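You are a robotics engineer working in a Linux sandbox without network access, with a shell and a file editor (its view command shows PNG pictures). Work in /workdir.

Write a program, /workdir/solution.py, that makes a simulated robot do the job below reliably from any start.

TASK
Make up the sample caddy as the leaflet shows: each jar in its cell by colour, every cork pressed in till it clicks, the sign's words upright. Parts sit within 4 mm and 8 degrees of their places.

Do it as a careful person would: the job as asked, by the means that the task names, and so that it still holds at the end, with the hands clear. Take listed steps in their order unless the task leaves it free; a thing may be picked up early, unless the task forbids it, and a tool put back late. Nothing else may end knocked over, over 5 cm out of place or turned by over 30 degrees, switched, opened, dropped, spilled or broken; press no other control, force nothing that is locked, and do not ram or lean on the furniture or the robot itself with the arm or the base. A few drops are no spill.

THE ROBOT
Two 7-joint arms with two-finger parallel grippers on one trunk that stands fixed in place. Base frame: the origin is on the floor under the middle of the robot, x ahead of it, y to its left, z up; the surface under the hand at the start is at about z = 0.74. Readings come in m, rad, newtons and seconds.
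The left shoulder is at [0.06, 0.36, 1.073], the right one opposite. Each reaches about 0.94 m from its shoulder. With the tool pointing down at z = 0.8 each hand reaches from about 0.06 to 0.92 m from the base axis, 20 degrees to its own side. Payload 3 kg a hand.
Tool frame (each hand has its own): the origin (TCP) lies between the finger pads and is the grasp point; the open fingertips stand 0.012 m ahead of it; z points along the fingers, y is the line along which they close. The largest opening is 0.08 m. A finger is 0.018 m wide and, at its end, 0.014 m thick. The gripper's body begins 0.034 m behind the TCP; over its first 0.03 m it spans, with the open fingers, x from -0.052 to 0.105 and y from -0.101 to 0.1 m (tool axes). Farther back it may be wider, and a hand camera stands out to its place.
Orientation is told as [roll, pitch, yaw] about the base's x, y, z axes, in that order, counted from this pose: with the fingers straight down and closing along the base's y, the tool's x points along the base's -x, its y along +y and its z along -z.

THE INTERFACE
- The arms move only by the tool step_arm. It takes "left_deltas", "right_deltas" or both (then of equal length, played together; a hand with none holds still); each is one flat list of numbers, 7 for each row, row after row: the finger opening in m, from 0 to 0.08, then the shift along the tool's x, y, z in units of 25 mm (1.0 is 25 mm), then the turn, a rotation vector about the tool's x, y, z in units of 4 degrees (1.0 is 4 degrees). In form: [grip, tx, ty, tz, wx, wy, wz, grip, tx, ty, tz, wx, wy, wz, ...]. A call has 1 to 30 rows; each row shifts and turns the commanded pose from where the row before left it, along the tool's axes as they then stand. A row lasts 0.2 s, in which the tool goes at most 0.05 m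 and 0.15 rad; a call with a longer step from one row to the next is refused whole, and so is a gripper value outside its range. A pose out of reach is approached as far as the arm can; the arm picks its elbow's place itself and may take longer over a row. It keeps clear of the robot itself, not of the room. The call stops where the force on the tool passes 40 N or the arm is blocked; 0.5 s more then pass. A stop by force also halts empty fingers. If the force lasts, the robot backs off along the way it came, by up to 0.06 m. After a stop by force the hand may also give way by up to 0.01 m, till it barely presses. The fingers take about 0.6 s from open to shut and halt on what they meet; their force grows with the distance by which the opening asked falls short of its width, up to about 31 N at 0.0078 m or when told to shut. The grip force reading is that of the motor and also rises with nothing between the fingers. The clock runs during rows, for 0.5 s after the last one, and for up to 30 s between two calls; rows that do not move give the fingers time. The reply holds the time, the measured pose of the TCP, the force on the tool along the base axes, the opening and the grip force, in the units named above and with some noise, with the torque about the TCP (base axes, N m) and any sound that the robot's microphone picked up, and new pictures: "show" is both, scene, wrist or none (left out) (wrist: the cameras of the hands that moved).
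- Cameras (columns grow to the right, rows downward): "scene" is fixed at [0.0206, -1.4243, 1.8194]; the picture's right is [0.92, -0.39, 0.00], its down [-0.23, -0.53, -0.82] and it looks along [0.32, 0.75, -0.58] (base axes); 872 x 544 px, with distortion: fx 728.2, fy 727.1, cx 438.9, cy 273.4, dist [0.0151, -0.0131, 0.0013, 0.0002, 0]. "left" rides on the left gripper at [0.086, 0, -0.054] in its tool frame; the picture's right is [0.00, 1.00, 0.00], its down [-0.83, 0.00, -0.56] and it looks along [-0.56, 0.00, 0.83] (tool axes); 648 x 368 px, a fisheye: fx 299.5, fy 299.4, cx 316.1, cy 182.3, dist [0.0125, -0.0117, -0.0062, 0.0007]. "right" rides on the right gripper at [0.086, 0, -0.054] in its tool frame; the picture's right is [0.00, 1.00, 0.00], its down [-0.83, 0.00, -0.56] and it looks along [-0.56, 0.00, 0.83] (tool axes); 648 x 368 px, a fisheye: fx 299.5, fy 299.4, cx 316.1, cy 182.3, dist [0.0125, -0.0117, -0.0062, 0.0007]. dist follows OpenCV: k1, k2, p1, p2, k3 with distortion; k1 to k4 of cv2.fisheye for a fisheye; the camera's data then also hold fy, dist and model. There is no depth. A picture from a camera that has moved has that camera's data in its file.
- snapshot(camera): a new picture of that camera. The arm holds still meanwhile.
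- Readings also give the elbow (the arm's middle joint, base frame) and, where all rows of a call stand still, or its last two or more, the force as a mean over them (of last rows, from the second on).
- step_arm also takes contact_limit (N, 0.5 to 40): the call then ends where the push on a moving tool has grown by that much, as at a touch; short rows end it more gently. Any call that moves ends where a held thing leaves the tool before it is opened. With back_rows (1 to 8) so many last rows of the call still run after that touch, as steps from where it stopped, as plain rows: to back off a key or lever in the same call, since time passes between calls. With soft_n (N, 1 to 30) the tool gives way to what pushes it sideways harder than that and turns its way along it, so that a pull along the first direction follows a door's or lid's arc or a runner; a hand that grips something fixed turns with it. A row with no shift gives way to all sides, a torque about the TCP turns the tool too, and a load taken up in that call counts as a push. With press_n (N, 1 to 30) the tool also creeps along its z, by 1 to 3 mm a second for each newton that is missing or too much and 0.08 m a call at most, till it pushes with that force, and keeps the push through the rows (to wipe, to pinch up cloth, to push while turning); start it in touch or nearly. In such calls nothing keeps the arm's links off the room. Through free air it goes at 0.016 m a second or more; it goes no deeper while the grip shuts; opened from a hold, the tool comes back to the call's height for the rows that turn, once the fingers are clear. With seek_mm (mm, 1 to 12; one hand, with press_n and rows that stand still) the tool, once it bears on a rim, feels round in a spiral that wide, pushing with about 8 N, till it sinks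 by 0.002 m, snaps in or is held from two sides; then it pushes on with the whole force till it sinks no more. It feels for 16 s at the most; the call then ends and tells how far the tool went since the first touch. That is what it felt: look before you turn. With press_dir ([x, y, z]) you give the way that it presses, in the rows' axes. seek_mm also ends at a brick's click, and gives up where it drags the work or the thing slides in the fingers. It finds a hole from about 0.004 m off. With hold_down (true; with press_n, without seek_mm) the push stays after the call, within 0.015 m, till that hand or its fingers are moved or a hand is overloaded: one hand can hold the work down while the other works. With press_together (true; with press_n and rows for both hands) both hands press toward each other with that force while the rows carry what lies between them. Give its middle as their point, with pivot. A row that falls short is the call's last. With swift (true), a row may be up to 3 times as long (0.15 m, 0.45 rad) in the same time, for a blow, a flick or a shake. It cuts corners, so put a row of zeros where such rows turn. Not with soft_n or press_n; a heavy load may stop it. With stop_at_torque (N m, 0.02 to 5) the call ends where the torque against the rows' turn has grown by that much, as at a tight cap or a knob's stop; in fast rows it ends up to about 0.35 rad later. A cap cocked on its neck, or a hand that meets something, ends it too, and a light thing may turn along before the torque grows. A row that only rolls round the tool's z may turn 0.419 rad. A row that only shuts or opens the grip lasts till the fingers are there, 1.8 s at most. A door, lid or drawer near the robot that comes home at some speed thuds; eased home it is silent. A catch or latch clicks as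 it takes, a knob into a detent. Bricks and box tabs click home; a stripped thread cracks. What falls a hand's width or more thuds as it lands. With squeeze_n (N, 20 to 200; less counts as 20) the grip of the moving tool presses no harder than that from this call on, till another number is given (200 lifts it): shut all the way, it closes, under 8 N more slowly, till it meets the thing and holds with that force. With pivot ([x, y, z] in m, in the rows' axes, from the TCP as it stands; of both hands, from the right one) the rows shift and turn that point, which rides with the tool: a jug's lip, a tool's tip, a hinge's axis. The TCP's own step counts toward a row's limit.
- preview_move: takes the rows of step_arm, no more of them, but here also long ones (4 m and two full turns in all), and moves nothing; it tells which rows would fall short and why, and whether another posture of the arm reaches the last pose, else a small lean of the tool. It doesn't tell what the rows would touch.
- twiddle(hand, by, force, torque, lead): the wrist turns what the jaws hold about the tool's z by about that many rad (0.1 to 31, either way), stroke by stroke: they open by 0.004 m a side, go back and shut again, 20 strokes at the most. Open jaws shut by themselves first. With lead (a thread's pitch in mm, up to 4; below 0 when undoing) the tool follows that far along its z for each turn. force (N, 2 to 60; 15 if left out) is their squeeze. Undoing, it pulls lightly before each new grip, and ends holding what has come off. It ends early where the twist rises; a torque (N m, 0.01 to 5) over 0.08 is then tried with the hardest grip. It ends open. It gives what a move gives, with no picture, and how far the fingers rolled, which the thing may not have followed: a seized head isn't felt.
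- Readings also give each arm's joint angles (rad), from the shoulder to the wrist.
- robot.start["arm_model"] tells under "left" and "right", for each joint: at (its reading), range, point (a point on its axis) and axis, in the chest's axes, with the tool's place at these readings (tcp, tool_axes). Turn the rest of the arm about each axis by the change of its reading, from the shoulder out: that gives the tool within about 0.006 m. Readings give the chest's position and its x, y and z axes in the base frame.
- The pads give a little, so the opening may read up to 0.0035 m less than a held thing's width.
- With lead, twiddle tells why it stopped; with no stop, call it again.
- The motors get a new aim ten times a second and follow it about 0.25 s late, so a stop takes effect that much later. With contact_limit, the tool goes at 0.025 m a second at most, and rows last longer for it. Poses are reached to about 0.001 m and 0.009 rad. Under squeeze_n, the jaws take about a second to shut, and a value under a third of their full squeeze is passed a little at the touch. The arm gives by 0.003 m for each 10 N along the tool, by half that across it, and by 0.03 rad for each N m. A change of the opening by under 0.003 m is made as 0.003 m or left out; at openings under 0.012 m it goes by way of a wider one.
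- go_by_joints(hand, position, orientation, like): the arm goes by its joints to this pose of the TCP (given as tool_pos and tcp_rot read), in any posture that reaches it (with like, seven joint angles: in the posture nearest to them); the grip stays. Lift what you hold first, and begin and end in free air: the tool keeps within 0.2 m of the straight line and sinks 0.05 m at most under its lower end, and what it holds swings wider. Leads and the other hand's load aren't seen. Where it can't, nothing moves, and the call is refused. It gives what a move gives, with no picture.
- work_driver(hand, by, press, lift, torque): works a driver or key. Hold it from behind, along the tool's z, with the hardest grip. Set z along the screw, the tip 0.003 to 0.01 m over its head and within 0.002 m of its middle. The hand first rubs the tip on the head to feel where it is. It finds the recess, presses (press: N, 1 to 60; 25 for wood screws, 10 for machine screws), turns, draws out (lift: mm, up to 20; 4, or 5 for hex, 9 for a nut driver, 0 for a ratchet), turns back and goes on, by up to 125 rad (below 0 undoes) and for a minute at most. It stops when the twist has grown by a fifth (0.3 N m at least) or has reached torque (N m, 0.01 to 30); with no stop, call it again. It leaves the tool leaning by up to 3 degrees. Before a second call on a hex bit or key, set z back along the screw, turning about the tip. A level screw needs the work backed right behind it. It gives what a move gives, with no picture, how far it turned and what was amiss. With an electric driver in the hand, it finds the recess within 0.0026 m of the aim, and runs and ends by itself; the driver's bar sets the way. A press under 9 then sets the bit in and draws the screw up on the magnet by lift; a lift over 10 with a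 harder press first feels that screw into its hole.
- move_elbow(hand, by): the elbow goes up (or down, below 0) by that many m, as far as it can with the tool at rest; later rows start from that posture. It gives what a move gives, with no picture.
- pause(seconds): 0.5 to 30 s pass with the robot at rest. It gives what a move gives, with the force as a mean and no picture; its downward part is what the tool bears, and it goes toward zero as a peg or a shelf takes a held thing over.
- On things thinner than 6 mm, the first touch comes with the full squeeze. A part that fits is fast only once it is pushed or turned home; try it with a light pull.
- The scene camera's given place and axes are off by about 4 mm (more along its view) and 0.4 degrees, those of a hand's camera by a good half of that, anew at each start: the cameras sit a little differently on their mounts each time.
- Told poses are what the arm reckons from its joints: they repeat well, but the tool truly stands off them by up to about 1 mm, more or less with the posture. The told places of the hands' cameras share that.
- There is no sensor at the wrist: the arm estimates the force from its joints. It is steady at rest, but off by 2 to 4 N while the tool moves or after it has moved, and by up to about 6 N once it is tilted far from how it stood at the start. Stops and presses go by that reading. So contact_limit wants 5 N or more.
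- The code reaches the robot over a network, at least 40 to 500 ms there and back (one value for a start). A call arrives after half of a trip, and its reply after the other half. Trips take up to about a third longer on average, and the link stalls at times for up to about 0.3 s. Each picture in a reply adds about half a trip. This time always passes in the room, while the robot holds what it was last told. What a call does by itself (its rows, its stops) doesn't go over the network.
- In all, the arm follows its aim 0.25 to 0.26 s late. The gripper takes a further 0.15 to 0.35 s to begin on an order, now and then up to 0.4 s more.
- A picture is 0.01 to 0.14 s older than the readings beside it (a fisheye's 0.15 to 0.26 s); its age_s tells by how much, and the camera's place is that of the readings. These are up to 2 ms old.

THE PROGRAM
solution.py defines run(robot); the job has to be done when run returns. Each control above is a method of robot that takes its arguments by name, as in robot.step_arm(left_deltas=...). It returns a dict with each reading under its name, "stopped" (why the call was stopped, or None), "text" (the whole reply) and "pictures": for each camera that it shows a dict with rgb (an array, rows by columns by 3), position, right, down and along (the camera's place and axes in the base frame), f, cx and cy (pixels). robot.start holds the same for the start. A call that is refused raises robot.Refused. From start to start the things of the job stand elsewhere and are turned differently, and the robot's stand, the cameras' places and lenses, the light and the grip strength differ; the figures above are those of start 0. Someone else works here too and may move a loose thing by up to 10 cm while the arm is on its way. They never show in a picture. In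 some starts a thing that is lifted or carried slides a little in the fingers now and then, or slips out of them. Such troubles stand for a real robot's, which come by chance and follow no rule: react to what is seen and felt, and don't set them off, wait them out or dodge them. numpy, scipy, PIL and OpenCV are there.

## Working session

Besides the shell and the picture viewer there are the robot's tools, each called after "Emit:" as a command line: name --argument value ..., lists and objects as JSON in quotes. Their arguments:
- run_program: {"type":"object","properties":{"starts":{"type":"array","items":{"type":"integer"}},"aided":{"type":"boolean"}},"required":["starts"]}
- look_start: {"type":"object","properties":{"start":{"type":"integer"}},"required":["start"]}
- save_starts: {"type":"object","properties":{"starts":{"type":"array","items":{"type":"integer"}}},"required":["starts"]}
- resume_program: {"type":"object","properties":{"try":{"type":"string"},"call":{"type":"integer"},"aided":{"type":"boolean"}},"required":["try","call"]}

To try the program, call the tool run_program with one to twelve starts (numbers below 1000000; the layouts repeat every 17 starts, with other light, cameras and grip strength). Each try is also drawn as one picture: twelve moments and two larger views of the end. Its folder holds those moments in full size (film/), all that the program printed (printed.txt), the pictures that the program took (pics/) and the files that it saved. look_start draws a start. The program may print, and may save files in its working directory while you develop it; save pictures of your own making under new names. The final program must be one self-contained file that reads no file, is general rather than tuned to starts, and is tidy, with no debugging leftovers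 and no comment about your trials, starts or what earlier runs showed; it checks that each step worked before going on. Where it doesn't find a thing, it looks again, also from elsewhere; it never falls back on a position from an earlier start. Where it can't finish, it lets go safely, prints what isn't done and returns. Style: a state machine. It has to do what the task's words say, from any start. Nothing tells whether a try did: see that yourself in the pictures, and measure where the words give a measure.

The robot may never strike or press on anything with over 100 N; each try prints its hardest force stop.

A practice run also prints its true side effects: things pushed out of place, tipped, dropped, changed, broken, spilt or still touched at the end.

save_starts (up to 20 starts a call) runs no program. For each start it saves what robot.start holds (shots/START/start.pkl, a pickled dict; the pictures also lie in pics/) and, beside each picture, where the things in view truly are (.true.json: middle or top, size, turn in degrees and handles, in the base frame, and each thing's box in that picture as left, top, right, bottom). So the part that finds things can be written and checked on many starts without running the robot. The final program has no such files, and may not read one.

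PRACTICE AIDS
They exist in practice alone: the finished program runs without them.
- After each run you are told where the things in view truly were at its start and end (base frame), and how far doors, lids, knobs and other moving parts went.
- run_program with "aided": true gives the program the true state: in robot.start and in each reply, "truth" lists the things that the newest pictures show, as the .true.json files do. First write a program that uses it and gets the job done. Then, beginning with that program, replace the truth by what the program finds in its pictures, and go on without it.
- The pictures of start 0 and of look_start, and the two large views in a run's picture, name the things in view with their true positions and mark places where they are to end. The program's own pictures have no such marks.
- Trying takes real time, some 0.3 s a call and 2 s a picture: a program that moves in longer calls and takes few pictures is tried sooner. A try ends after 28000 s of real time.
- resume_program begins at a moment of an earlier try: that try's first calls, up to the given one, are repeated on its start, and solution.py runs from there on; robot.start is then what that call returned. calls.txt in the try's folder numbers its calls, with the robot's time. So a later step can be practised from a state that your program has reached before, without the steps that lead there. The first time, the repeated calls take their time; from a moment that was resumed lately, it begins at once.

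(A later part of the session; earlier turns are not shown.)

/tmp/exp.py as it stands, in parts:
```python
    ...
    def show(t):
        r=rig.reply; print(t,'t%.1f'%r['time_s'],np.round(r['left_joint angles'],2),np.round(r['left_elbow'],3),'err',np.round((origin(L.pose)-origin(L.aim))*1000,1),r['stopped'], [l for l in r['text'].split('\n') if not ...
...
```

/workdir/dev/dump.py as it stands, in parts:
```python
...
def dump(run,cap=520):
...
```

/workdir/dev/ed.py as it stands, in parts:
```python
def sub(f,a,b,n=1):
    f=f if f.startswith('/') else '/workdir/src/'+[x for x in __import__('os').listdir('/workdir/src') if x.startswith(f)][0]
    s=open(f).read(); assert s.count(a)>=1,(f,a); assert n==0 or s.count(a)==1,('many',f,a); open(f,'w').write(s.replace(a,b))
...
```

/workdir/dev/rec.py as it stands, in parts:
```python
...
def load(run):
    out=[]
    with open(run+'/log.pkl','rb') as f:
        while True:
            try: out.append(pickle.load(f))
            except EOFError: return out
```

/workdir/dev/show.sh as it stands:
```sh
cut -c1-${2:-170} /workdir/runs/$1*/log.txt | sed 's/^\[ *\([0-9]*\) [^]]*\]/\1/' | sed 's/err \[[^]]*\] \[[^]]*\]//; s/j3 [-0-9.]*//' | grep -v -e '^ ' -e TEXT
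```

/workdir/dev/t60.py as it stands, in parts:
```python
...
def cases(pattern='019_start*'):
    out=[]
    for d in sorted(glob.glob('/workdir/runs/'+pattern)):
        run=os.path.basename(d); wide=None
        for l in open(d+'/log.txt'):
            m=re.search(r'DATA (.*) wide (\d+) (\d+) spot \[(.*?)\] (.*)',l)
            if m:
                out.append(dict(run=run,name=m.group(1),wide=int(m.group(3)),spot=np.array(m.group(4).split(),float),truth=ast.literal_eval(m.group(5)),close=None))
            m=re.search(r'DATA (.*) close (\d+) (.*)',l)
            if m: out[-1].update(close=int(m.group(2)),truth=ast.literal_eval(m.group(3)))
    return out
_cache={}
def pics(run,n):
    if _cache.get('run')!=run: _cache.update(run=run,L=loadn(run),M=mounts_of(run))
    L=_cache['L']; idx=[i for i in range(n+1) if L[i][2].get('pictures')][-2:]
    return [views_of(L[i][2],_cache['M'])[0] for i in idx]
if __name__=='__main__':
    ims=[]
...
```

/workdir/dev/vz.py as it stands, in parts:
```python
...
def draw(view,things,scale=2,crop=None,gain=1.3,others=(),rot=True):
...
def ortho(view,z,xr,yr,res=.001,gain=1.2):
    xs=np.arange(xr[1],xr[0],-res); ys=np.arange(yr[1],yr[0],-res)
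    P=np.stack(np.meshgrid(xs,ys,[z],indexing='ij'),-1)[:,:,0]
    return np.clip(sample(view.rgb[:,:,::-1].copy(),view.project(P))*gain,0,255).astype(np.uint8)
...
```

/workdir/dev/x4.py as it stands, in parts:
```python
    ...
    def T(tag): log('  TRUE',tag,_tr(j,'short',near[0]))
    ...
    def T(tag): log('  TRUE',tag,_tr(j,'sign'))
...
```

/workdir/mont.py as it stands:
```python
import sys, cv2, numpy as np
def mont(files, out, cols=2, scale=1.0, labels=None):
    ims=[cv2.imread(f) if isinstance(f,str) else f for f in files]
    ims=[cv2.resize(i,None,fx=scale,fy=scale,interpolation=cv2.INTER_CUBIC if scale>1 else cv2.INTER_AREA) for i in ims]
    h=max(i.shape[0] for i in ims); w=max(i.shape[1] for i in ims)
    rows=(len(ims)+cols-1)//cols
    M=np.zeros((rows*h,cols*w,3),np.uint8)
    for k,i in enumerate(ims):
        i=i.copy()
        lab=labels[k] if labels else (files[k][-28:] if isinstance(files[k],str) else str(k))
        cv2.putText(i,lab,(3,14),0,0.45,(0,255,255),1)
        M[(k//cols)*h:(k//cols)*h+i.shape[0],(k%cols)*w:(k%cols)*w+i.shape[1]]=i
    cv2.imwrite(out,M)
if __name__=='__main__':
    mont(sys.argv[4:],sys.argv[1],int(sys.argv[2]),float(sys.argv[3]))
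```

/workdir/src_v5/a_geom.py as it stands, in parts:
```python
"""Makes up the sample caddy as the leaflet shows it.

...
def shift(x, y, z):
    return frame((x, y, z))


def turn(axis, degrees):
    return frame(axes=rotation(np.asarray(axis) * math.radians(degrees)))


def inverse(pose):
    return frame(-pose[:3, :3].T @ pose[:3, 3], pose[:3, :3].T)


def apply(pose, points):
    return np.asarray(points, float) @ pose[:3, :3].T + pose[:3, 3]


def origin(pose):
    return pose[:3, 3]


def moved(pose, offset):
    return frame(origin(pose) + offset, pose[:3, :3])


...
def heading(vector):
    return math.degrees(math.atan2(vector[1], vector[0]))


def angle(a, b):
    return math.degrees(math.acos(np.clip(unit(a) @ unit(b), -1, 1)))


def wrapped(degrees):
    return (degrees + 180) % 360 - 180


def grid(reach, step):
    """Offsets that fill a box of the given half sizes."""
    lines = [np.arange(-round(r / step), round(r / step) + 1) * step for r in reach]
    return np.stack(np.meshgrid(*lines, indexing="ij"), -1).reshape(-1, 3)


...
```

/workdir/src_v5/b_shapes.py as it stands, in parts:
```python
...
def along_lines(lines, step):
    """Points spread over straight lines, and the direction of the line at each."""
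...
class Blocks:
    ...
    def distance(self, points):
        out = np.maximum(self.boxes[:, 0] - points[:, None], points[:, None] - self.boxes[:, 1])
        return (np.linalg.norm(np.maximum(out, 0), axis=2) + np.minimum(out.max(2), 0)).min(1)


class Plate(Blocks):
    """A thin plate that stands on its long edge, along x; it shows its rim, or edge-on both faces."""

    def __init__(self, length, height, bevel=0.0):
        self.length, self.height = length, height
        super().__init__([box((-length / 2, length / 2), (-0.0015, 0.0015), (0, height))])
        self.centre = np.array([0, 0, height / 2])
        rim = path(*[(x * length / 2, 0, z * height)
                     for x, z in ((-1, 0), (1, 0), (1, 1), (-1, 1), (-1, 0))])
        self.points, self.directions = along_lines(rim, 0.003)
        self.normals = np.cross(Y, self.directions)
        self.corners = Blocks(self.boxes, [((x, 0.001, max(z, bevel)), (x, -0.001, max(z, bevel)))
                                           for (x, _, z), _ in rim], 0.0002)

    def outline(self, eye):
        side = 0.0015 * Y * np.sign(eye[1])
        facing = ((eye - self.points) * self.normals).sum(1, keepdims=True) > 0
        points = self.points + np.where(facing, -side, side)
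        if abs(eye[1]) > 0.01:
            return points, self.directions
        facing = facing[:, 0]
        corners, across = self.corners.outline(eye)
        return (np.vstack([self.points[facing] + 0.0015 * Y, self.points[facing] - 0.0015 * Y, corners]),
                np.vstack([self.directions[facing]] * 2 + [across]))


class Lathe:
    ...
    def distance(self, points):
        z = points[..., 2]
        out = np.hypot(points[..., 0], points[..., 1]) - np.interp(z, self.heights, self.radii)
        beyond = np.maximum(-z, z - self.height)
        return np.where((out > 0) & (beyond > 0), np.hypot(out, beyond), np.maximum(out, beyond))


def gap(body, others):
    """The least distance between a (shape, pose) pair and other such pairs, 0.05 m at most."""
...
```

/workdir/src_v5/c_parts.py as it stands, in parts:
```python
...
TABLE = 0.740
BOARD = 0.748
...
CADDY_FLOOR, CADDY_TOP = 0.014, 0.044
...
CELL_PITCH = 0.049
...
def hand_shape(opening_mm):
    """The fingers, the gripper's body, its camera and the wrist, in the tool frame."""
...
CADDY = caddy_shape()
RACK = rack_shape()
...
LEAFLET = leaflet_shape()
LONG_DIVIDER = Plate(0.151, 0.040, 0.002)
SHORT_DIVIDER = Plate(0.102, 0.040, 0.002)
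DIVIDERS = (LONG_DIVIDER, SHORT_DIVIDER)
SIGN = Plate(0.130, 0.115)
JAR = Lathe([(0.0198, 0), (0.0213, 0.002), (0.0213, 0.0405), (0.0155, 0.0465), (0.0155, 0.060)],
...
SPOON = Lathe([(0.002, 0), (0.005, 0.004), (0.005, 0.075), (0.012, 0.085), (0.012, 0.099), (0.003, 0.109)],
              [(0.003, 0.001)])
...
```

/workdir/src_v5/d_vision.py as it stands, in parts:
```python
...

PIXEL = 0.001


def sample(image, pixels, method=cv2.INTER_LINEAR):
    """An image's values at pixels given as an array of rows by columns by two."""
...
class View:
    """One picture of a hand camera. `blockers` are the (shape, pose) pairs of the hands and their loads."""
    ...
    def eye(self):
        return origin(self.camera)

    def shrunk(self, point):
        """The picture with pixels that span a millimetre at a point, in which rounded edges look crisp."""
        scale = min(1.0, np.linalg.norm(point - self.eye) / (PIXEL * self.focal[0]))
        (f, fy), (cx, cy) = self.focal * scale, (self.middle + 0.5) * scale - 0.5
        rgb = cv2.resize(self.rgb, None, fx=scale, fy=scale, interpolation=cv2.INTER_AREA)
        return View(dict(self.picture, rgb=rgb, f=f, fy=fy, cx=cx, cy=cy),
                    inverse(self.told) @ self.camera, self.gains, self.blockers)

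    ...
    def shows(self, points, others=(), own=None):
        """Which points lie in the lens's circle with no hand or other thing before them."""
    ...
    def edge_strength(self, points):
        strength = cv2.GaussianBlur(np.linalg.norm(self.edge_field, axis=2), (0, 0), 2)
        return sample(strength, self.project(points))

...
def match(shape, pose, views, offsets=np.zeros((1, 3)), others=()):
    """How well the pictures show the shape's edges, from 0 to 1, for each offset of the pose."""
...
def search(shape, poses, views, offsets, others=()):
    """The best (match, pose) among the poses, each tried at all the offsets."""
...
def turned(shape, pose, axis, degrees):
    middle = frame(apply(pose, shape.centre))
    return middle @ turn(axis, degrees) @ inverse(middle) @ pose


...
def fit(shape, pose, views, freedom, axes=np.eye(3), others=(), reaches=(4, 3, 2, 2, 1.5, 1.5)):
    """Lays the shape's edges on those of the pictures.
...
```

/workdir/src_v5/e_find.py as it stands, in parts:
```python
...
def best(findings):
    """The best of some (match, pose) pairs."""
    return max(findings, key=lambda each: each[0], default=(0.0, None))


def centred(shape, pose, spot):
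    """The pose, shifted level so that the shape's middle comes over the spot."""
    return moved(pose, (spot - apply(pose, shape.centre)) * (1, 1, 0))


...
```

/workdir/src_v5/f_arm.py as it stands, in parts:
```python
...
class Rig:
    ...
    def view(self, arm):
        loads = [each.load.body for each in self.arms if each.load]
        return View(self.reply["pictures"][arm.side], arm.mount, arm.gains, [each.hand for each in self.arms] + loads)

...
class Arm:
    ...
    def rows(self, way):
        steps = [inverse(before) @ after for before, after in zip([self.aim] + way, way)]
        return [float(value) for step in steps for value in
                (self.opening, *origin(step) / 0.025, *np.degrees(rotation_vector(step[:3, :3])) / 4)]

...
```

```bash
cd /workdir; bash dev/show.sh 024 | tail -n +7
```

```text
4   TRUE dragged ([0.636, -0.106, 0.749], 90, -97.0, [0.748, 0.751])
5   play r 14 L  [636.0 -105.8 784.2]  w 47.0 F [2.2, 1.0, -0.2]  
5   TRUE left ([0.636, -0.106, 0.749], 90, -97.0, [0.748, 0.751])
6   play r 1   [636.1 -105.6 769.6]  w 47.0 F [2.8, 0.7, 1.4]  
7   play r 4  {'contact_limit': 7} [635.3 -105.6 760.4]  w 46.9 F [1.5, 0.1, 0.8]  
7 touch 0.4
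8   play r 1   [635.9 -104.9 760.3]  w 39.0 F [2.9, -0.4, 0.2]  
8   TRUE pinched ([0.636, -0.106, 0.75], 90, -97.0, [0.748, 0.751])
9   play r 2 L  [636.1 -105.6 820.6]  w 39.0 F [0.7, 0.6, -1.2]  
9   TRUE lifted ([0.636, -0.106, 0.81], 90, -97.0, [0.808, 0.811])
10   play r 16 L  [399.4 -73.8 816.3]  w 39.0 F [2.3, 1.6, 0.9]  
10   TRUE over caddy ([0.399, -0.074, 0.806], 90, 178.0, [0.804, 0.807])
11   play r 1   [399.3 -73.7 806.5]  w 39.0 F [3.7, 0.8, 0.2]  
12   play r 4  {'contact_limit': 7} [399.7 -73.8 796.3]  w 39.0 F [2.7, -0.7, 0.7]  
12 touch 0.3
13   play r 1   [399.6 -73.8 796.3]  w 48.0 F [3.0, -0.3, -0.1]  
14   play r 2 L  [399.5 -73.6 856.1]  w 48.0 F [1.5, -0.8, -0.9]  
14   TRUE laid ([0.399, -0.073, 0.785], 90, 178.0, [0.784, 0.787])
14 plate frame [0.0 0.0 1.0] [-0.0 -1.0 0.0]
14 lowest 14.6 reach True 0.3107119705975081
15   play r 6 L  [398.7 -124.3 840.7]  w 30.0 F [3.9, 0.4, 0.8]  
16   play r 1   [398.0 -98.6 810.2]  w 30.0 F [4.5, 0.3, 0.2]  
17   play r 3  {'contact_limit': 9} [398.7 -86.0 794.6]  w 30.0 F [2.3, -0.6, 1.1]  
17   TRUE under ([0.399, -0.073, 0.785], 90, 178.0, [0.784, 0.787])
18   play r 2   [398.4 -81.4 803.6]  w 30.0 F [3.7, 0.7, -1.6]  
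18   TRUE 11.653285959271964 ([0.398, -0.07, 0.788], 98, 179.0, [0.784, 0.792])
19   play r 2   [398.7 -78.4 809.1]  w 30.0 F [4.0, 0.3, -1.2]  
19   TRUE 23.306571918543927 ([0.398, -0.066, 0.79], 104, 180.0, [0.784, 0.796])
20   play r 2   [399.1 -73.9 815.3]  w 30.0 F [2.2, 0.6, -2.7]  
20   TRUE 34.95985787781589 ([0.399, -0.061, 0.793], 111, 180.0, [0.784, 0.801])
21   play r 1   [398.3 -76.8 814.2]  w 30.0 F [3.3, 2.0, 0.0]  
21   TRUE G ([0.399, -0.062, 0.791], 106, 180.0, [0.784, 0.798])
22   play r 1   [398.3 -76.8 814.2]  w 0.0 F [3.3, 2.0, -0.1]  
22   TRUE shut ([0.397, -0.05, 0.785], 90, 172.0, [0.784, 0.787])
23   play r 7 L  [399.2 -76.7 874.3]  w 0.0 F [1.8, 1.2, -0.8]  
23   TRUE upright ([0.397, -0.05, 0.785], 90, 172.0, [0.784, 0.787])
23 tcp [0.3992 -0.0767 0.8743]
24   play r 15   [549.1 -420.4 798.1]  w 0.0 F [2.6, -0.8, 1.3]  
25   play r 1   [548.9 -419.5 798.2]  w 80.0 F [2.2, -0.6, 1.2]  
26   play r 11   [470.5 -449.3 1020.9]  w 80.0 F [2.4, 2.2, -0.1]  
27   play l 14 L  [390.0 387.9 775.5]  w 59.8 F [1.0, -0.2, 1.0]  
27   TRUE start ([0.39, 0.388, 0.741], 90, -60.0, [0.74, 0.743])
28   play l 1   [390.4 387.9 766.1]  w 59.8 F [1.0, 0.1, 1.2]  
29   play l 4  {'contact_limit': 7} [389.7 388.1 755.4]  w 59.8 F [0.2, -0.5, 1.7]  
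29 touch 0.4
30   play l 20  {'press_n': 8} [400.1 203.7 755.2]  w 59.8 F [2.1, 4.1, 7.6]  
30   TRUE dragged ([0.401, 0.204, 0.741], 90, -1.0, [0.74, 0.743])
31   play l 2 L  [400.1 203.2 802.9]  w 59.8 F [1.7, -0.2, 2.1]  
31   TRUE left ([0.4, 0.204, 0.741], 90, -1.0, [0.74, 0.743])
31 tool x [-0.0 1.0 0.1] [0.00 0.05 -1.00] True -26.64608925350015
32   play l 15   [400.3 275.2 782.2]  w 59.8 F [1.7, 1.0, 1.4]  
33   play l 1   [400.2 275.7 761.7]  w 59.8 F [1.3, -0.1, 1.9]  
34   play l 4  {'contact_limit': 7} [400.0 275.9 752.8]  w 59.6 F [-0.5, 0.3, 4.8]  
34 touch 0.3
35   play l 11   [400.3 238.1 753.0]  w 59.7 F [3.1, 6.0, 0.8]  
35   TRUE at stop ([0.401, 0.173, 0.742], 90, 0.0, [0.74, 0.743])
35 caddy ([0.401, 0.017, 0.762], 0, -90.0, [0.74, 0.784])
36   play l 3   [400.2 237.6 761.7]  w 60.0 F [0.2, 5.9, -0.5]  
36   TRUE 5 ([0.401, 0.172, 0.746], 94, 0.0, [0.74, 0.752])
37   play l 4   [399.5 233.3 776.6]  w 59.8 F [1.6, 8.7, 1.0]  
37   TRUE 12 ([0.4, 0.169, 0.755], 103, 0.0, [0.74, 0.769])
38   play l 7 L  [399.4 223.7 800.6]  w 59.8 F [-0.9, 7.1, 4.5]  
38   TRUE 25 ([0.4, 0.164, 0.767], 116, 0.0, [0.74, 0.793])
39   play l 8   [399.7 207.3 824.3]  w 59.8 F [0.5, 8.3, 3.8]  
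39   TRUE 40 ([0.401, 0.155, 0.778], 130, 0.0, [0.74, 0.817])
40   play l 8   [399.9 183.1 843.8]  w 59.8 F [0.5, 2.1, 1.0]  
40   TRUE 55 ([0.401, 0.143, 0.789], 147, 0.0, [0.74, 0.838])
41   play l 7 L  [399.9 160.2 857.6]  w 59.8 F [2.0, 0.5, 0.8]  
41   TRUE 70 ([0.401, 0.131, 0.795], 160, 0.0, [0.74, 0.849])
42   play l 8   [399.5 132.6 865.4]  w 59.8 F [3.0, 0.2, -0.5]  
42   TRUE 85 ([0.401, 0.117, 0.797], 174, 0.0, [0.74, 0.855])
43   play l 4   [399.6 118.9 865.3]  w 59.8 F [2.7, 1.1, -0.4]  
43   TRUE 92 ([0.401, 0.111, 0.798], 178, 0.0, [0.74, 0.855])
44   play l 4 L  [399.8 103.0 864.0]  w 59.8 F [0.8, 1.1, 0.2]  
44   TRUE 100 ([0.401, 0.169, 0.741], 90, 0.0, [0.74, 0.743])
44 caddy ([0.401, 0.012, 0.762], 0, -90.0, [0.74, 0.784])
45   play l 2 L  [399.7 103.6 914.1]  w 59.8 F [0.4, 1.7, -1.7]  
45   TRUE up ([0.401, 0.169, 0.741], 90, 0.0, [0.74, 0.743])
46   play l 10   [469.9 371.1 1020.7]  w 59.8 F [0.9, -1.7, -0.5]  
46   TRUE parked ([0.401, 0.169, 0.741], 90, 0.0, [0.74, 0.743])
47   play r 12 L  [394.6 -127.6 802.8]  w 24.0 F [2.4, 0.8, 1.3]  
48   play r 2   [392.6 -128.9 762.1]  w 24.0 F [0.8, 0.4, 0.1]  
49   play r 4  {'contact_limit': 7} [393.2 -129.4 752.5]  w 24.0 F [3.0, 0.4, 1.3]  
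49 touch 0.5
50   play r 1   [392.2 -129.1 752.7]  w 8.7 F [3.4, 0.5, 0.7]  
50   TRUE shut ([0.398, -0.128, 0.745], 90, -79.0, [0.738, 0.752])
51   play r 14 L  [438.3 -256.1 762.2]  w 8.7 F [2.3, 0.1, 1.1]  
52   play r 2  {'contact_limit': 7} [438.2 -255.9 752.5]  w 8.7 F [1.1, 1.0, 2.4]  
53   play r 1   [438.2 -256.0 752.5]  w 23.6 F [2.4, 1.3, -0.3]  
54   play r 2 L  [438.0 -255.8 802.3]  w 23.6 F [2.2, -1.4, 0.1]  
54   TRUE moved ([0.438, -0.25, 0.745], 90, -10.0, [0.739, 0.752])
54 reach [(False, np.float64(0.7831958480389544), 6.915013942349788, False), (True, np.float64(0.3130352474445711), -117.57212589977783, True)]
55   play r 3   [438.4 -256.6 901.2]  w 23.6 F [2.2, 1.0, -0.7]  
58   swivel right 0.98 -> 0.00 got 0.01 [-0.3 0.0 0.2]
60   play r 28 L  [437.8 -263.5 835.4]  w 23.6 F [3.8, 1.9, 1.1]  
60   TRUE start ([0.438, -0.25, 0.745], 90, -10.0, [0.739, 0.752])
61   play r 2   [437.2 -263.3 765.1]  w 23.6 F [3.7, 0.3, 0.3]  
62   play r 4  {'contact_limit': 7} [437.1 -263.5 754.9]  w 23.6 F [3.3, -0.3, 0.5]  
62 touch 0.1
63   play r 1   [437.2 -263.4 754.9]  w 8.9 F [3.2, -0.3, 0.5]  
63   TRUE shut ([0.44, -0.25, 0.746], 90, -10.0, [0.739, 0.752])
64   play r 2 L  [437.0 -263.3 834.8]  w 8.9 F [4.0, -0.8, -0.9]   | vs truth [0.8 0.1 -0.1] tilt 90 yaw -10.0
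64   TRUE lifted ([0.439, -0.25, 0.825], 90, -10.0, [0.819, 0.832])
64 [(True, False), (True, True)]
64 == insert spoon
65   play r 2   [437.1 -262.9 912.0]  w 8.9 F [4.2, 0.3, -0.8]   | vs truth [0.9 0.5 0.1] tilt 90 yaw -10.0
66   swivel right -0.13 -> 0.00 got -0.03 [-0.1 0.0 0.1]
67   play r 19 L  [382.4 -63.6 881.7]  w 8.9 F [1.0, -0.8, 1.6]   | vs truth [0.3 -0.2 -1.0] tilt 0 yaw 96.0
67     settle 0.73 [399.4 13.9 740.0] tilt 0.0 yaw -90.0 moved [-0.6 -3.6 0.0]
67   see_caddy  | vs truth [-1.6 1.9 0.0] tilt 0 yaw -90.0
67   see_load 1 spoon score 0.64 slid [-0.0 1.2 0.0] [-0.1 -0.0 0.1]  | vs truth [0.3 1.0 -1.0] tilt 0 yaw 96.0 | was  [0.3 -0.2 -1.0] tilt 0 yaw 96.0
68   play r 1   [381.6 -66.8 867.8]  w 8.9 F [0.4, -0.4, 2.1]   | vs truth [0.5 1.8 0.1] tilt 0 yaw 96.0
69   play r 1   [382.0 -68.9 862.2]  w 8.9 F [0.7, -0.3, 3.4]   | vs truth [0.8 1.8 -0.6] tilt 0 yaw 97.0
70   play r 1   [381.7 -67.2 857.5]  w 8.9 F [0.6, -1.2, 2.1]   | vs truth [0.6 1.4 -1.2] tilt 0 yaw 96.0
70   > sink
71   play r 4  {'contact_limit': 6} [381.7 -67.7 854.5]  w 8.9 F [-0.9, -0.9, 1.3]   | vs truth [0.6 1.9 -0.2] tilt
72   play r 2  {'press_n': 9, 'seek_mm': 3} [381.1 -70.5 852.4]  w 9.0 F [1.3, 1.9, 5.9]   | vs truth [1.1 0.9 -2
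72 TROUBLE the spoon does not go in
72 Traceback (most recent call last):
<run_path>.Trouble: the spoon does not go in
```

```bash
cd /workdir; grep -B1 TEXT runs/024_start120/log.txt | grep -v TOUCH | grep -B1 TEXT | cut -c1-260; grep -n -i "force" runs/024_start120/calls.txt | head; python3 - <<'E'
exec(open('/workdir/dev/vz.py').read())
for i,l in enumerate(load('runs/024_start120')):
    t=l[2].get('text','')
    if l[2].get('stopped') and 'as much as was asked' not in t: print(i,l[0],l[2]['stopped'][:300])
    m=re.search(r'stops so far.*',t)
    if m and (i==1 or m.group(0)!=last): print(i,m.group(0))
    last=m.group(0) if m else None
E
```

```text
[ 34 333.7 c1]   play l 4  {'contact_limit': 7} [400.0 275.9 752.8] err [0.0 0.0 0.0] [0.00 0.00 0.00] w 59.6 F [-0.5, 0.3, 4.8] j3 -0.2 
[ 34 333.7 c1]     TEXT ['stopped in row 4 (left hand): the force on the tool passed its limit at 40 N (the readings are from after the ']
--
[ 62 394.6 c2]   play r 4  {'contact_limit': 7} [437.1 -263.5 754.9] err [0.0 0.0 0.0] [0.00 0.00 0.00] w 23.6 F [3.3, -0.3, 0.5] j3 -0.1 
[ 62 394.6 c2]     TEXT ['stopped in row 4 (right hand): the force on the tool passed its limit at 40 N (the readings are from after the']
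--
[ 72 426.7 c2]   play r 2  {'press_n': 9, 'seek_mm': 3} [381.1 -70.5 852.4] err [-0.9 -3.7 -1.9] [0.36 -0.29 -1.20] w 9.0 F [1.3, 1.9, 5.9] j3 2.1  | vs truth [1.1 0.9 -2.2] tilt 2 yaw 100.0
[ 72 426.7 c2]     TEXT ['the right tool went since the first touch: [-0.0005, -0.0029, -0.0021]']
34 step_arm stopped in row 4 (left hand): the force on the tool passed its limit at 40 N (the readings are from after the stop); the commanded pose is now the measured one
34 stops so far: 1, the hardest at 40 N
62 step_arm stopped in row 4 (right hand): the force on the tool passed its limit at 40 N (the readings are from after the stop); the commanded pose is now the measured one
62 stops so far: 2, the hardest at 40 N
```

```bash
cd /workdir
python3 - <<'E'
exec(open('/workdir/dev/t60.py').read().split("if __name__")[0])
ims=[]
for c in cases():
    if c['name']!='spoon' and c['close'] and (c['run'][-3:],c['name'][:4]) in(('120','sign'),('131','sign'),('135','sign'),('123','long'),('126','long'),('122','firs'),('128','seco'),('120','long')):
        t=np.array(c['truth']['centre'])
        v=pics(c['run'],c['wide'])[0]
        ims.append(ortho(v,t[2],(t[0]-.1,t[0]+.0999),(t[1]-.1,t[1]+.0999),.00067)[:297,:297])
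cv2.imwrite('v/a.png',np.vstack([np.hstack(ims[:4]),np.hstack(ims[4:8])]))
E
```

```text
(no output)
```

View /workdir/v/a.png

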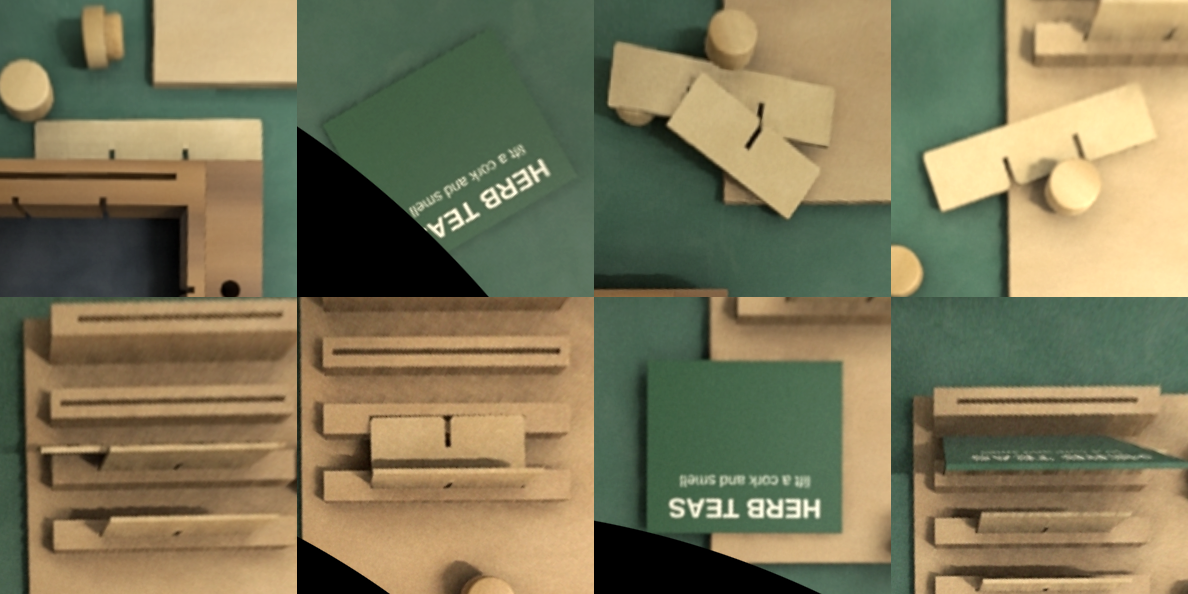

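```bash
cd /workdir; cat dev/ed.py; python3 - <<'E'
exec(open('/workdir/dev/ed.py').read())
sub('b_','''    """A thin plate that stands on its long edge, along x; it shows its rim, or edge-on both faces."""

    def __init__(self, length, height, bevel=0.0):
        self.length, self.height = length, height
''','''    """A thin plate that stands on its long edge, along x; it shows its rim, or edge-on both faces.

    `marks` are lines on its faces that tell its top from its foot.
    """

    def __init__(self, length, height, marks, bevel=0.0):
        self.length, self.height, self.marks = length, height, along_lines(marks, 0.003)[0]
''')
sub('c_','''LONG_DIVIDER = Plate(0.151, 0.040, 0.002)
SHORT_DIVIDER = Plate(0.102, 0.040, 0.002)
''','''LONG_DIVIDER = Plate(0.151, 0.040, [((x, 0, 0.019), (x, 0, 0.038)) for x in (-CELL_PITCH / 2, CELL_PITCH / 2)], 0.002)
SHORT_DIVIDER = Plate(0.102, 0.040, [((0, 0, 0.002), (0, 0, 0.021))], 0.002)
''')
sub('c_','SIGN = Plate(0.130, 0.115)','SIGN = Plate(0.130, 0.115, [((-0.048, 0, z), (0.048, 0, z)) for z in (0.093, 0.101)])')
E
cat >> src/e_find.py <<'E'
def fallen_poses(shape):
    """The ways in which a plate or the spoon commonly lies: level on something, or leaning."""
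    heights = (TABLE, BOARD, BOARD + 0.012, BOARD + 0.024, TABLE + CADDY_TOP + 0.003, TABLE + 0.087)
    if shape is SPOON:
        kinds = [(90, height - 0.007, 360) for height in heights] + [(60, TABLE, 360), (110, TABLE - 0.006, 360)]
    else:
        kinds = [(90, height, 180) for height in heights] + [(lean, TABLE + 0.006, 360) for lean in (72, 52, 30)]
        kinds += [(0, TABLE + 0.006, 180)]
    for lean, ground, turns in kinds:
        pose = turn(X, lean)
        pose = moved(pose, Z * (ground - apply(pose, shape.skin)[:, 2].min()))
        yield from (turn(Z, yaw) @ pose for yaw in range(0, turns, 6))


def marks_shown(shape, pose, views, others):
    """How plainly the pictures show a plate's marks."""
    marks = apply(pose, shape.marks)
    seen = np.concatenate([view.edge_strength(marks[None])[0, view.shows(marks, others)] for view in views])
    return seen.sum() / (len(seen) + 1)


def fit_fallen(shape, pose, views, others):
    """Fits a plate or the spoon however it lies; gives (merit, pose), a plate with its top the right way and its y up."""
    freedom = np.array([0.003, 0.003, 0.003, 5, 5, 3])
    pose = fit(shape, pose, [view.shrunk(apply(pose, shape.centre), 0.002) for view in views], freedom, others=others)
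    pose = fit(shape, pose, views, freedom / 2, others=others, reaches=(3, 2, 1.5))
    merit = match(shape, pose, views, others=others)[0] + 40 * min(0, gap((shape, pose), others) + 0.003)
    if shape is SPOON:
        return merit, pose
    ends = [pose, turned(shape, pose, pose[:3, 1], 180)]
    shown = [marks_shown(shape, each, views, others) for each in ends]
    pose = ends[np.argmax(shown)]
    return merit + 0.4 * (np.ptp(shown) - 0.4), pose @ turn(Z, 180 * (pose[2, 1] < 0))


def find_fallen(shape, spot, views, others):
    """Looks for a plate or the spoon that has fallen about a spot."""
    small, offsets = [view.shrunk(spot, 0.0025) for view in views], grid((0.033, 0.033, 0), 0.003)
    rough = [search(shape, [centred(shape, pose, spot + tile)], small, offsets)
             for tile in grid((0.066, 0.066, 0), 0.066) for pose in fallen_poses(shape)]
    rough.sort(key=lambda each: -each[0])
    kept = []
    for _, pose in rough[:400]:
        if (gap((shape, pose), others) > -0.008 and len(kept) < 24
                and all(gap_between(shape, pose, other) > 0.006 for other in kept)):
            kept.append(pose)
    return best(fit_fallen(shape, pose, views, others) for pose in kept)


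def gap_between(shape, pose, other):
    return shape.distance(apply(inverse(other) @ pose, shape.skin)).max()


E
python3 - <<'E'
exec(open('/workdir/dev/ed.py').read())
sub('d_','''    def shrunk(self, point):
        """The picture with pixels that span a millimetre at a point, in which rounded edges look crisp."""
        scale = min(1.0, np.linalg.norm(point - self.eye) / (PIXEL * self.focal[0]))''','''    def shrunk(self, point, pixel=0.001):
        """The picture with pixels of a given size at a point; rounded edges look crisp in it."""
        scale = min(1.0, np.linalg.norm(point - self.eye) / (pixel * self.focal[0]))''')
sub('d_','PIXEL = 0.001\n\n\n','')
E
head -5 src/d_vision.py
cat > dev/t61.py <<'E'
exec(open('/workdir/dev/t60.py').read().split("if __name__")[0])
def tpose_of(t,shape,sign=1):
    return shift(*t['centre'])@turn(Z,t['yaw'])@turn(X,sign*t['tilt'])@shift(0,0,-shape.height/2)
def build():
    out=[]
    for c in cases():
        if not c['close']: continue
        wide=pics(c['run'],c['wide']); close=pics(c['run'],c['close']); L=_cache['L']; T={}
        for l in L[:c['close']+1]:
            for t in l[2].get('truth',[]):
                if t['name']=='sample caddy': T['caddy']=t
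        first={t['name']:t for l in L[:5] for t in l[2].get('truth',[])}
        log=open('/workdir/runs/'+c['run']+'/log.txt').read().split('DATA '+c['name']+' wide')[0]
        m=[m for m in re.finditer(r'settle [\d.]+ \[(\S+) (\S+) 748.0\] tilt 0.0 yaw (\S+)',log)][-1]
        others=[(CADDY,shift(*T['caddy']['centre'][:2],TABLE)@turn(Z,T['caddy']['yaw'])),(RACK,shift(float(m.group(1))/1e3,float(m.group(2))/1e3,BOARD)@turn(Z,float(m.group(3))))]
        now=L[c['close']][2]['truth']+L[c['wide']][2]['truth']; seen=[]
        for t in now:
            if 'divider' in t['name'] and t['tilt']<2 and not any(np.linalg.norm(np.subtract(t['centre'],s))<.005 for s in seen+[c['truth']['centre']]):
                sh=LONG_DIVIDER if 'long' in t['name'] else SHORT_DIVIDER; others.append((sh,tpose_of(t,sh))); seen.append(t['centre'])
        def pk(v): return (v.picture,inverse(v.told)@v.camera,v.gains,[(round(1000*2*(s.boxes[3][:,1].max()*-1)),p) for s,p in v.blockers])
        names={CADDY:'CADDY',RACK:'RACK',LONG_DIVIDER:'LONG_DIVIDER',SHORT_DIVIDER:'SHORT_DIVIDER'}
        out.append(dict(c,widev=[pk(v) for v in wide],closev=[pk(v) for v in close],others=[(names[s],p) for s,p in others]))
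    pickle.dump(out,open('/workdir/data/fallen.pkl','wb'))
def data():
    for c in pickle.load(open('/workdir/data/fallen.pkl','rb')):
        for k in('widev','closev'): c[k]=[View(p,m,g,[(hand_shape(w),q) for w,q in b]) for p,m,g,b in c[k]]
        c['others']=[(globals()[n],p) for n,p in c['others']]
        c['shape']={'long':LONG_DIVIDER,'firs':SHORT_DIVIDER,'seco':SHORT_DIVIDER,'spoo':SPOON,'sign':SIGN}[c['name'][:4]]
        yield c
def err(c,pose):
    t=c['truth']; s=c['shape']; d=(apply(pose,s.centre)-t['centre'])*1000
    yaw=heading(pose[:3,0]) if s is not SPOON else heading(pose[:3,2])+90
    return 'd [%5.1f %5.1f %5.1f] tilt %3.0f/%3d yaw %4.1f top>%4.0f'%(*d,angle(pose[:3,2],Z),t['tilt'],wrapped(2*(yaw-t['yaw']))/2,heading(pose[:3,2]))
if __name__=='__main__':
    if sys.argv[1]=='build': build()
    else:
        k,n=map(int,sys.argv[2].split('/'))
        for i,c in enumerate(data()):
            if i%n!=k or not re.search(sys.argv[1],c['run'][-3:]+c['name']): continue
            t0=time.process_time(); s,p=find_fallen(c['shape'],c['spot'],c['widev'],c['others']); t1=time.process_time()
            s2,p2=fit_fallen(c['shape'],p,c['closev'],c['others'])
            print(c['run'][-3:],c['name'][:5],'%.2f'%s,err(c,p),'| %.2f'%s2,err(c,p2),'%.0fs'%(t1-t0),flush=True)
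E
python3 dev/t61.py build; (python3 dev/t61.py . 0/2 > /tmp/a0 & python3 dev/t61.py . 1/2 > /tmp/a1; wait); sort -k2,2 -k1,1 /tmp/a0 /tmp/a1
```

```text
def sub(f,a,b,n=1):
    f=f if f.startswith('/') else '/workdir/src/'+[x for x in __import__('os').listdir('/workdir/src') if x.startswith(f)][0]
    s=open(f).read(); assert s.count(a)>=1,(f,a); assert n==0 or s.count(a)==1,('many',f,a); open(f,'w').write(s.replace(a,b))
def between(f,a,b,new):
    f='/workdir/src/'+[x for x in __import__('os').listdir('/workdir/src') if x.startswith(f)][0]
    s=open(f).read(); i=s.index(a); k=s.index(b,i+1); open(f,'w').write(s[:i]+new+s[k:])
# ------------------------------------------------------------------ seeing

def sample(image, pixels, method=cv2.INTER_LINEAR):
    """An image's values at pixels given as an array of rows by columns by two."""
    return cv2.remap(image, np.ascontiguousarray(pixels, np.float32), None, method)
120 first 0.95 d [  0.0   1.1   0.6] tilt  85/ 90 yaw -0.1 top> 174 | 0.99 d [ -0.2   1.4   1.3] tilt  85/ 90 yaw  0.0 top> 174 11s
122 first 0.90 d [  0.5  -1.6   0.4] tilt  89/ 93 yaw -0.1 top> 146 | 0.96 d [  0.4  -1.6   0.2] tilt  91/ 93 yaw  0.2 top> 146 10s
123 first 0.87 d [  1.7   1.1   1.7] tilt  84/ 90 yaw -0.6 top> 170 | 0.96 d [  1.7   1.3   1.2] tilt  86/ 90 yaw -0.5 top> 171 10s
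126 first 0.85 d [ -0.0  -1.4   1.4] tilt 100/ 97 yaw -0.3 top> 109 | 0.94 d [ -0.0  -1.4   0.8] tilt  99/ 97 yaw -0.1 top> 109 10s
120 long  0.93 d [ -1.0   0.8   1.4] tilt  87/ 90 yaw -0.4 top>-179 | 1.00 d [ -0.9   1.0   0.9] tilt  89/ 90 yaw -0.6 top>-180 14s
122 long  0.94 d [  0.2  -1.5  -0.0] tilt  86/ 90 yaw -0.5 top> 174 | 0.99 d [ -0.3  -1.5  -0.2] tilt  88/ 90 yaw -0.4 top> 174 14s
123 long  0.91 d [  1.3   1.1   2.1] tilt  84/ 90 yaw -0.2 top>-161 | 0.96 d [  1.8   1.1   0.7] tilt  87/ 90 yaw -0.1 top>-161 13s
126 long  0.87 d [ 35.1 -10.3  -7.2] tilt  52/ 32 yaw -1.0 top> 178 | 0.80 d [ 36.1 -11.0  -8.2] tilt  52/ 32 yaw -0.6 top> 179 13s
128 long  0.94 d [  0.1  -0.7   1.2] tilt  89/ 90 yaw  0.4 top>-180 | 0.96 d [  0.2  -0.6   0.9] tilt  88/ 90 yaw -0.1 top> 180 13s
121 secon 0.70 d [ 47.0 -28.0  -3.8] tilt 148/  4 yaw -22.7 top> -26 | 0.33 d [ 46.6 -26.9  -4.5] tilt 149/  4 yaw -22.4 top> -28 9s
128 secon 0.84 d [ 10.9  -0.4  -4.6] tilt 108/ 90 yaw -0.8 top>   0 | 0.78 d [ 10.1  -0.6  -2.8] tilt 108/ 90 yaw -0.6 top>   1 10s
120 sign 0.66 d [ -2.1  -4.2   8.5] tilt  90/ 90 yaw  0.1 top>-150 | 0.62 d [ -3.1  -3.5   7.6] tilt  89/ 90 yaw -0.0 top>-150 16s
121 sign 0.49 d [107.2 -27.5  55.7] tilt  30/ 90 yaw -37.6 top> 157 | 0.33 d [108.0 -25.5  56.9] tilt 146/ 90 yaw -37.9 top> -16 17s
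122 sign 0.40 d [140.4 -44.6  56.4] tilt  34/ 90 yaw -30.6 top> 179 | 0.57 d [140.0 -47.4  58.1] tilt 138/ 90 yaw -30.6 top>  -1 16s
123 sign 0.47 d [ -1.3  -2.3   8.5] tilt  90/ 90 yaw  6.0 top>-144 | 0.39 d [ -2.1  -1.6   8.1] tilt  90/ 90 yaw  5.5 top>-145 16s
124 sign 0.89 d [  0.3  -1.9  -1.0] tilt  91/ 90 yaw  0.2 top>-180 | 0.89 d [  0.1  -1.9  -0.4] tilt  90/ 90 yaw  0.2 top>-180 16s
126 sign 0.63 d [ -6.7  -6.5   7.3] tilt  97/ 90 yaw  0.4 top>  30 | 0.35 d [ -8.5  -4.3   7.4] tilt  97/ 90 yaw  0.7 top>  31 16s
130 sign 0.82 d [  0.4   1.9   3.0] tilt  89/ 90 yaw -0.0 top> 177 | 0.89 d [  0.5   1.9   1.8] tilt  89/ 90 yaw -0.2 top> 177 16s
131 sign 0.90 d [ -0.5  -0.5  -0.1] tilt  90/ 90 yaw -0.3 top> 180 | 0.91 d [ -0.2  -0.3   0.3] tilt  90/ 90 yaw -0.3 top> 180 17s
133 sign 0.92 d [  1.0  -0.7  -0.1] tilt  89/ 90 yaw -0.3 top> 178 | 0.93 d [  1.1  -0.9   0.4] tilt  89/ 90 yaw -0.3 top> 178 17s
135 sign 0.55 d [ 22.2   6.5   2.6] tilt  29/ 40 yaw -0.1 top>-178 | 0.29 d [ 22.4   6.5   2.0] tilt  30/ 40 yaw  0.6 top>-176 17s
120 spoon 0.85 d [ -1.4   0.5  -0.3] tilt  93/ 90 yaw -0.5 top>-169 | 0.87 d [ -1.5   0.9  -0.4] tilt  94/ 90 yaw -0.4 top>-169 14s
121 spoon 0.72 d [  1.0  -2.1  -0.1] tilt  91/ 90 yaw -0.8 top> -23 | 0.77 d [ -0.0  -1.6  -1.2] tilt  91/ 90 yaw -0.5 top> -22 12s
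122 spoon 0.67 d [ 99.8  40.4  41.2] tilt  94/ 90 yaw -57.9 top> -86 | 0.52 d [ 99.0  39.7  40.4] tilt  94/ 90 yaw -58.3 top> -86 13s
123 spoon 0.72 d [118.4  57.3  23.9] tilt  91/ 90 yaw -58.1 top> -89 | 0.66 d [116.5  56.6  22.4] tilt  92/ 90 yaw -58.9 top> -90 13s
124 spoon 0.67 d [  0.7  -1.6  -2.3] tilt  91/ 90 yaw -1.2 top> 137 | 0.61 d [  0.2  -0.8  -3.8] tilt  92/ 90 yaw -1.7 top> 136 13s
126 spoon 0.73 d [ 36.1  43.5   3.7] tilt  60/ 90 yaw -87.5 top>-108 | 0.68 d [ 36.6  43.2   3.5] tilt  60/ 90 yaw -86.4 top>-107 13s
128 spoon 0.63 d [  0.4   3.8  -3.2] tilt  93/ 90 yaw  2.5 top> 166 | 0.62 d [  0.1   3.4  -4.8] tilt  93/ 90 yaw  2.4 top> 166 13s
130 spoon 0.66 d [ -2.7   4.4  -2.5] tilt  89/ 90 yaw  4.3 top> 154 | 0.66 d [ -3.1   3.2  -2.4] tilt  89/ 90 yaw  0.2 top> 150 13s
131 spoon 0.60 d [ 77.8  58.1  -0.6] tilt  91/ 90 yaw -57.7 top> -89 | 0.59 d [ 77.9  58.1  -0.2] tilt  92/ 90 yaw -57.6 top> -89 13s
133 spoon 0.73 d [129.0  28.6   5.5] tilt 113/ 90 yaw -41.6 top> -74 | 0.22 d [128.1  28.8   4.6] tilt 115/ 90 yaw -42.3 top> -74 13s
135 spoon 0.84 d [ -1.5  -1.6  -0.9] tilt  93/ 90 yaw -0.5 top>-149 | 0.84 d [ -1.6  -1.0  -0.3] tilt  93/ 90 yaw -0.5 top>-149 14s
```

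```bash
cd /workdir; cat > /tmp/v.py <<'E'
exec(open('/workdir/dev/t61.py').read().split("if __name__")[0])
ims=[]
for c in data():
    if c['name']=='sign' and c['run'][-3:] in('121','123','126'):
        P=tpose_of(c['truth'],SIGN)
        print(c['run'],[round(match(SIGN,P,[v])[0],2) for v in c['widev']+c['closev']],[round(match(SIGN,P,[v.shrunk(origin(P),.0025)])[0],2) for v in c['widev']],[v.eye.round(2) for v in c['widev']+c['closev']])
        ims.append(np.hstack([cv2.resize(draw(v,[(SIGN,P)],1),None,fx=.6,fy=.6,interpolation=3) for v in c['widev']+c['closev']]))
cv2.imwrite('v/a.png',np.vstack(ims))
E
python3 /tmp/v.py
```

```text
Traceback (most recent call last):
  File "/tmp/v.py", line 1, in <module>
    exec(open('/workdir/dev/t61.py').read().split("if __name__")[0])
    ~~~~^^^^^^^^^^^^^^^^^^^^^^^^^^^^^^^^^^^^^^^^^^^^^^^^^^^^^^^^^^^^
  File "<string>", line 1
    exec(open('/workdir/dev/t60.py').read().split("
                                                  ^
SyntaxError: unterminated string literal (detected at line 1)
```

View /workdir/v/a.png

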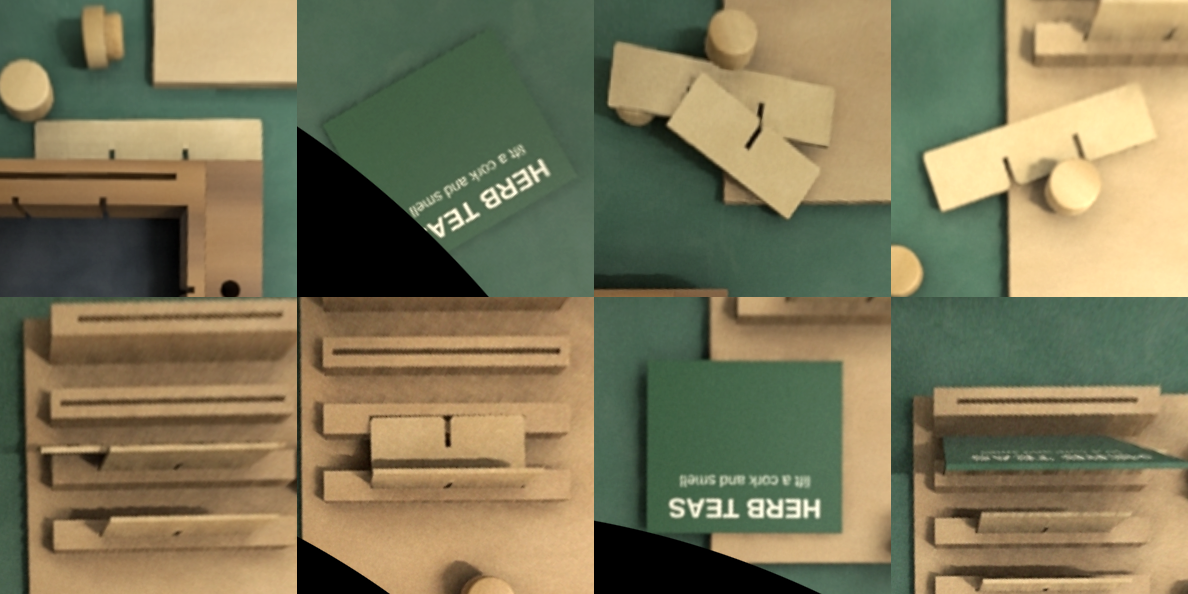

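```bash
cd /workdir; sed -i "1s/.*/exec(open('\/workdir\/dev\/t61.py').read().rsplit('if __name__',1)[0])/" /tmp/v.py; python3 /tmp/v.py
```

```text
019_start121 [np.float64(0.49), np.float64(0.45), np.float64(0.56), np.float64(0.43)] [np.float64(0.57), np.float64(0.72)] [array([0.38, 0.45, 1.  ]), array([0.38, 0.29, 1.  ]), array([0.33, 0.43, 0.89]), array([0.33, 0.33, 0.89])]
019_start123 [np.float64(0.51), np.float64(0.56), np.float64(0.57), np.float64(0.58)] [np.float64(0.63), np.float64(0.7)] [array([0.37, 0.45, 1.  ]), array([0.38, 0.29, 1.  ]), array([0.33, 0.42, 0.89]), array([0.33, 0.33, 0.89])]
019_start126 [np.float64(0.58), np.float64(0.74), np.float64(0.56), np.float64(0.49)] [np.float64(0.72), np.float64(0.79)] [array([0.38, 0.45, 1.  ]), array([0.38, 0.29, 1.  ]), array([0.44, 0.49, 0.89]), array([0.45, 0.39, 0.89])]
```

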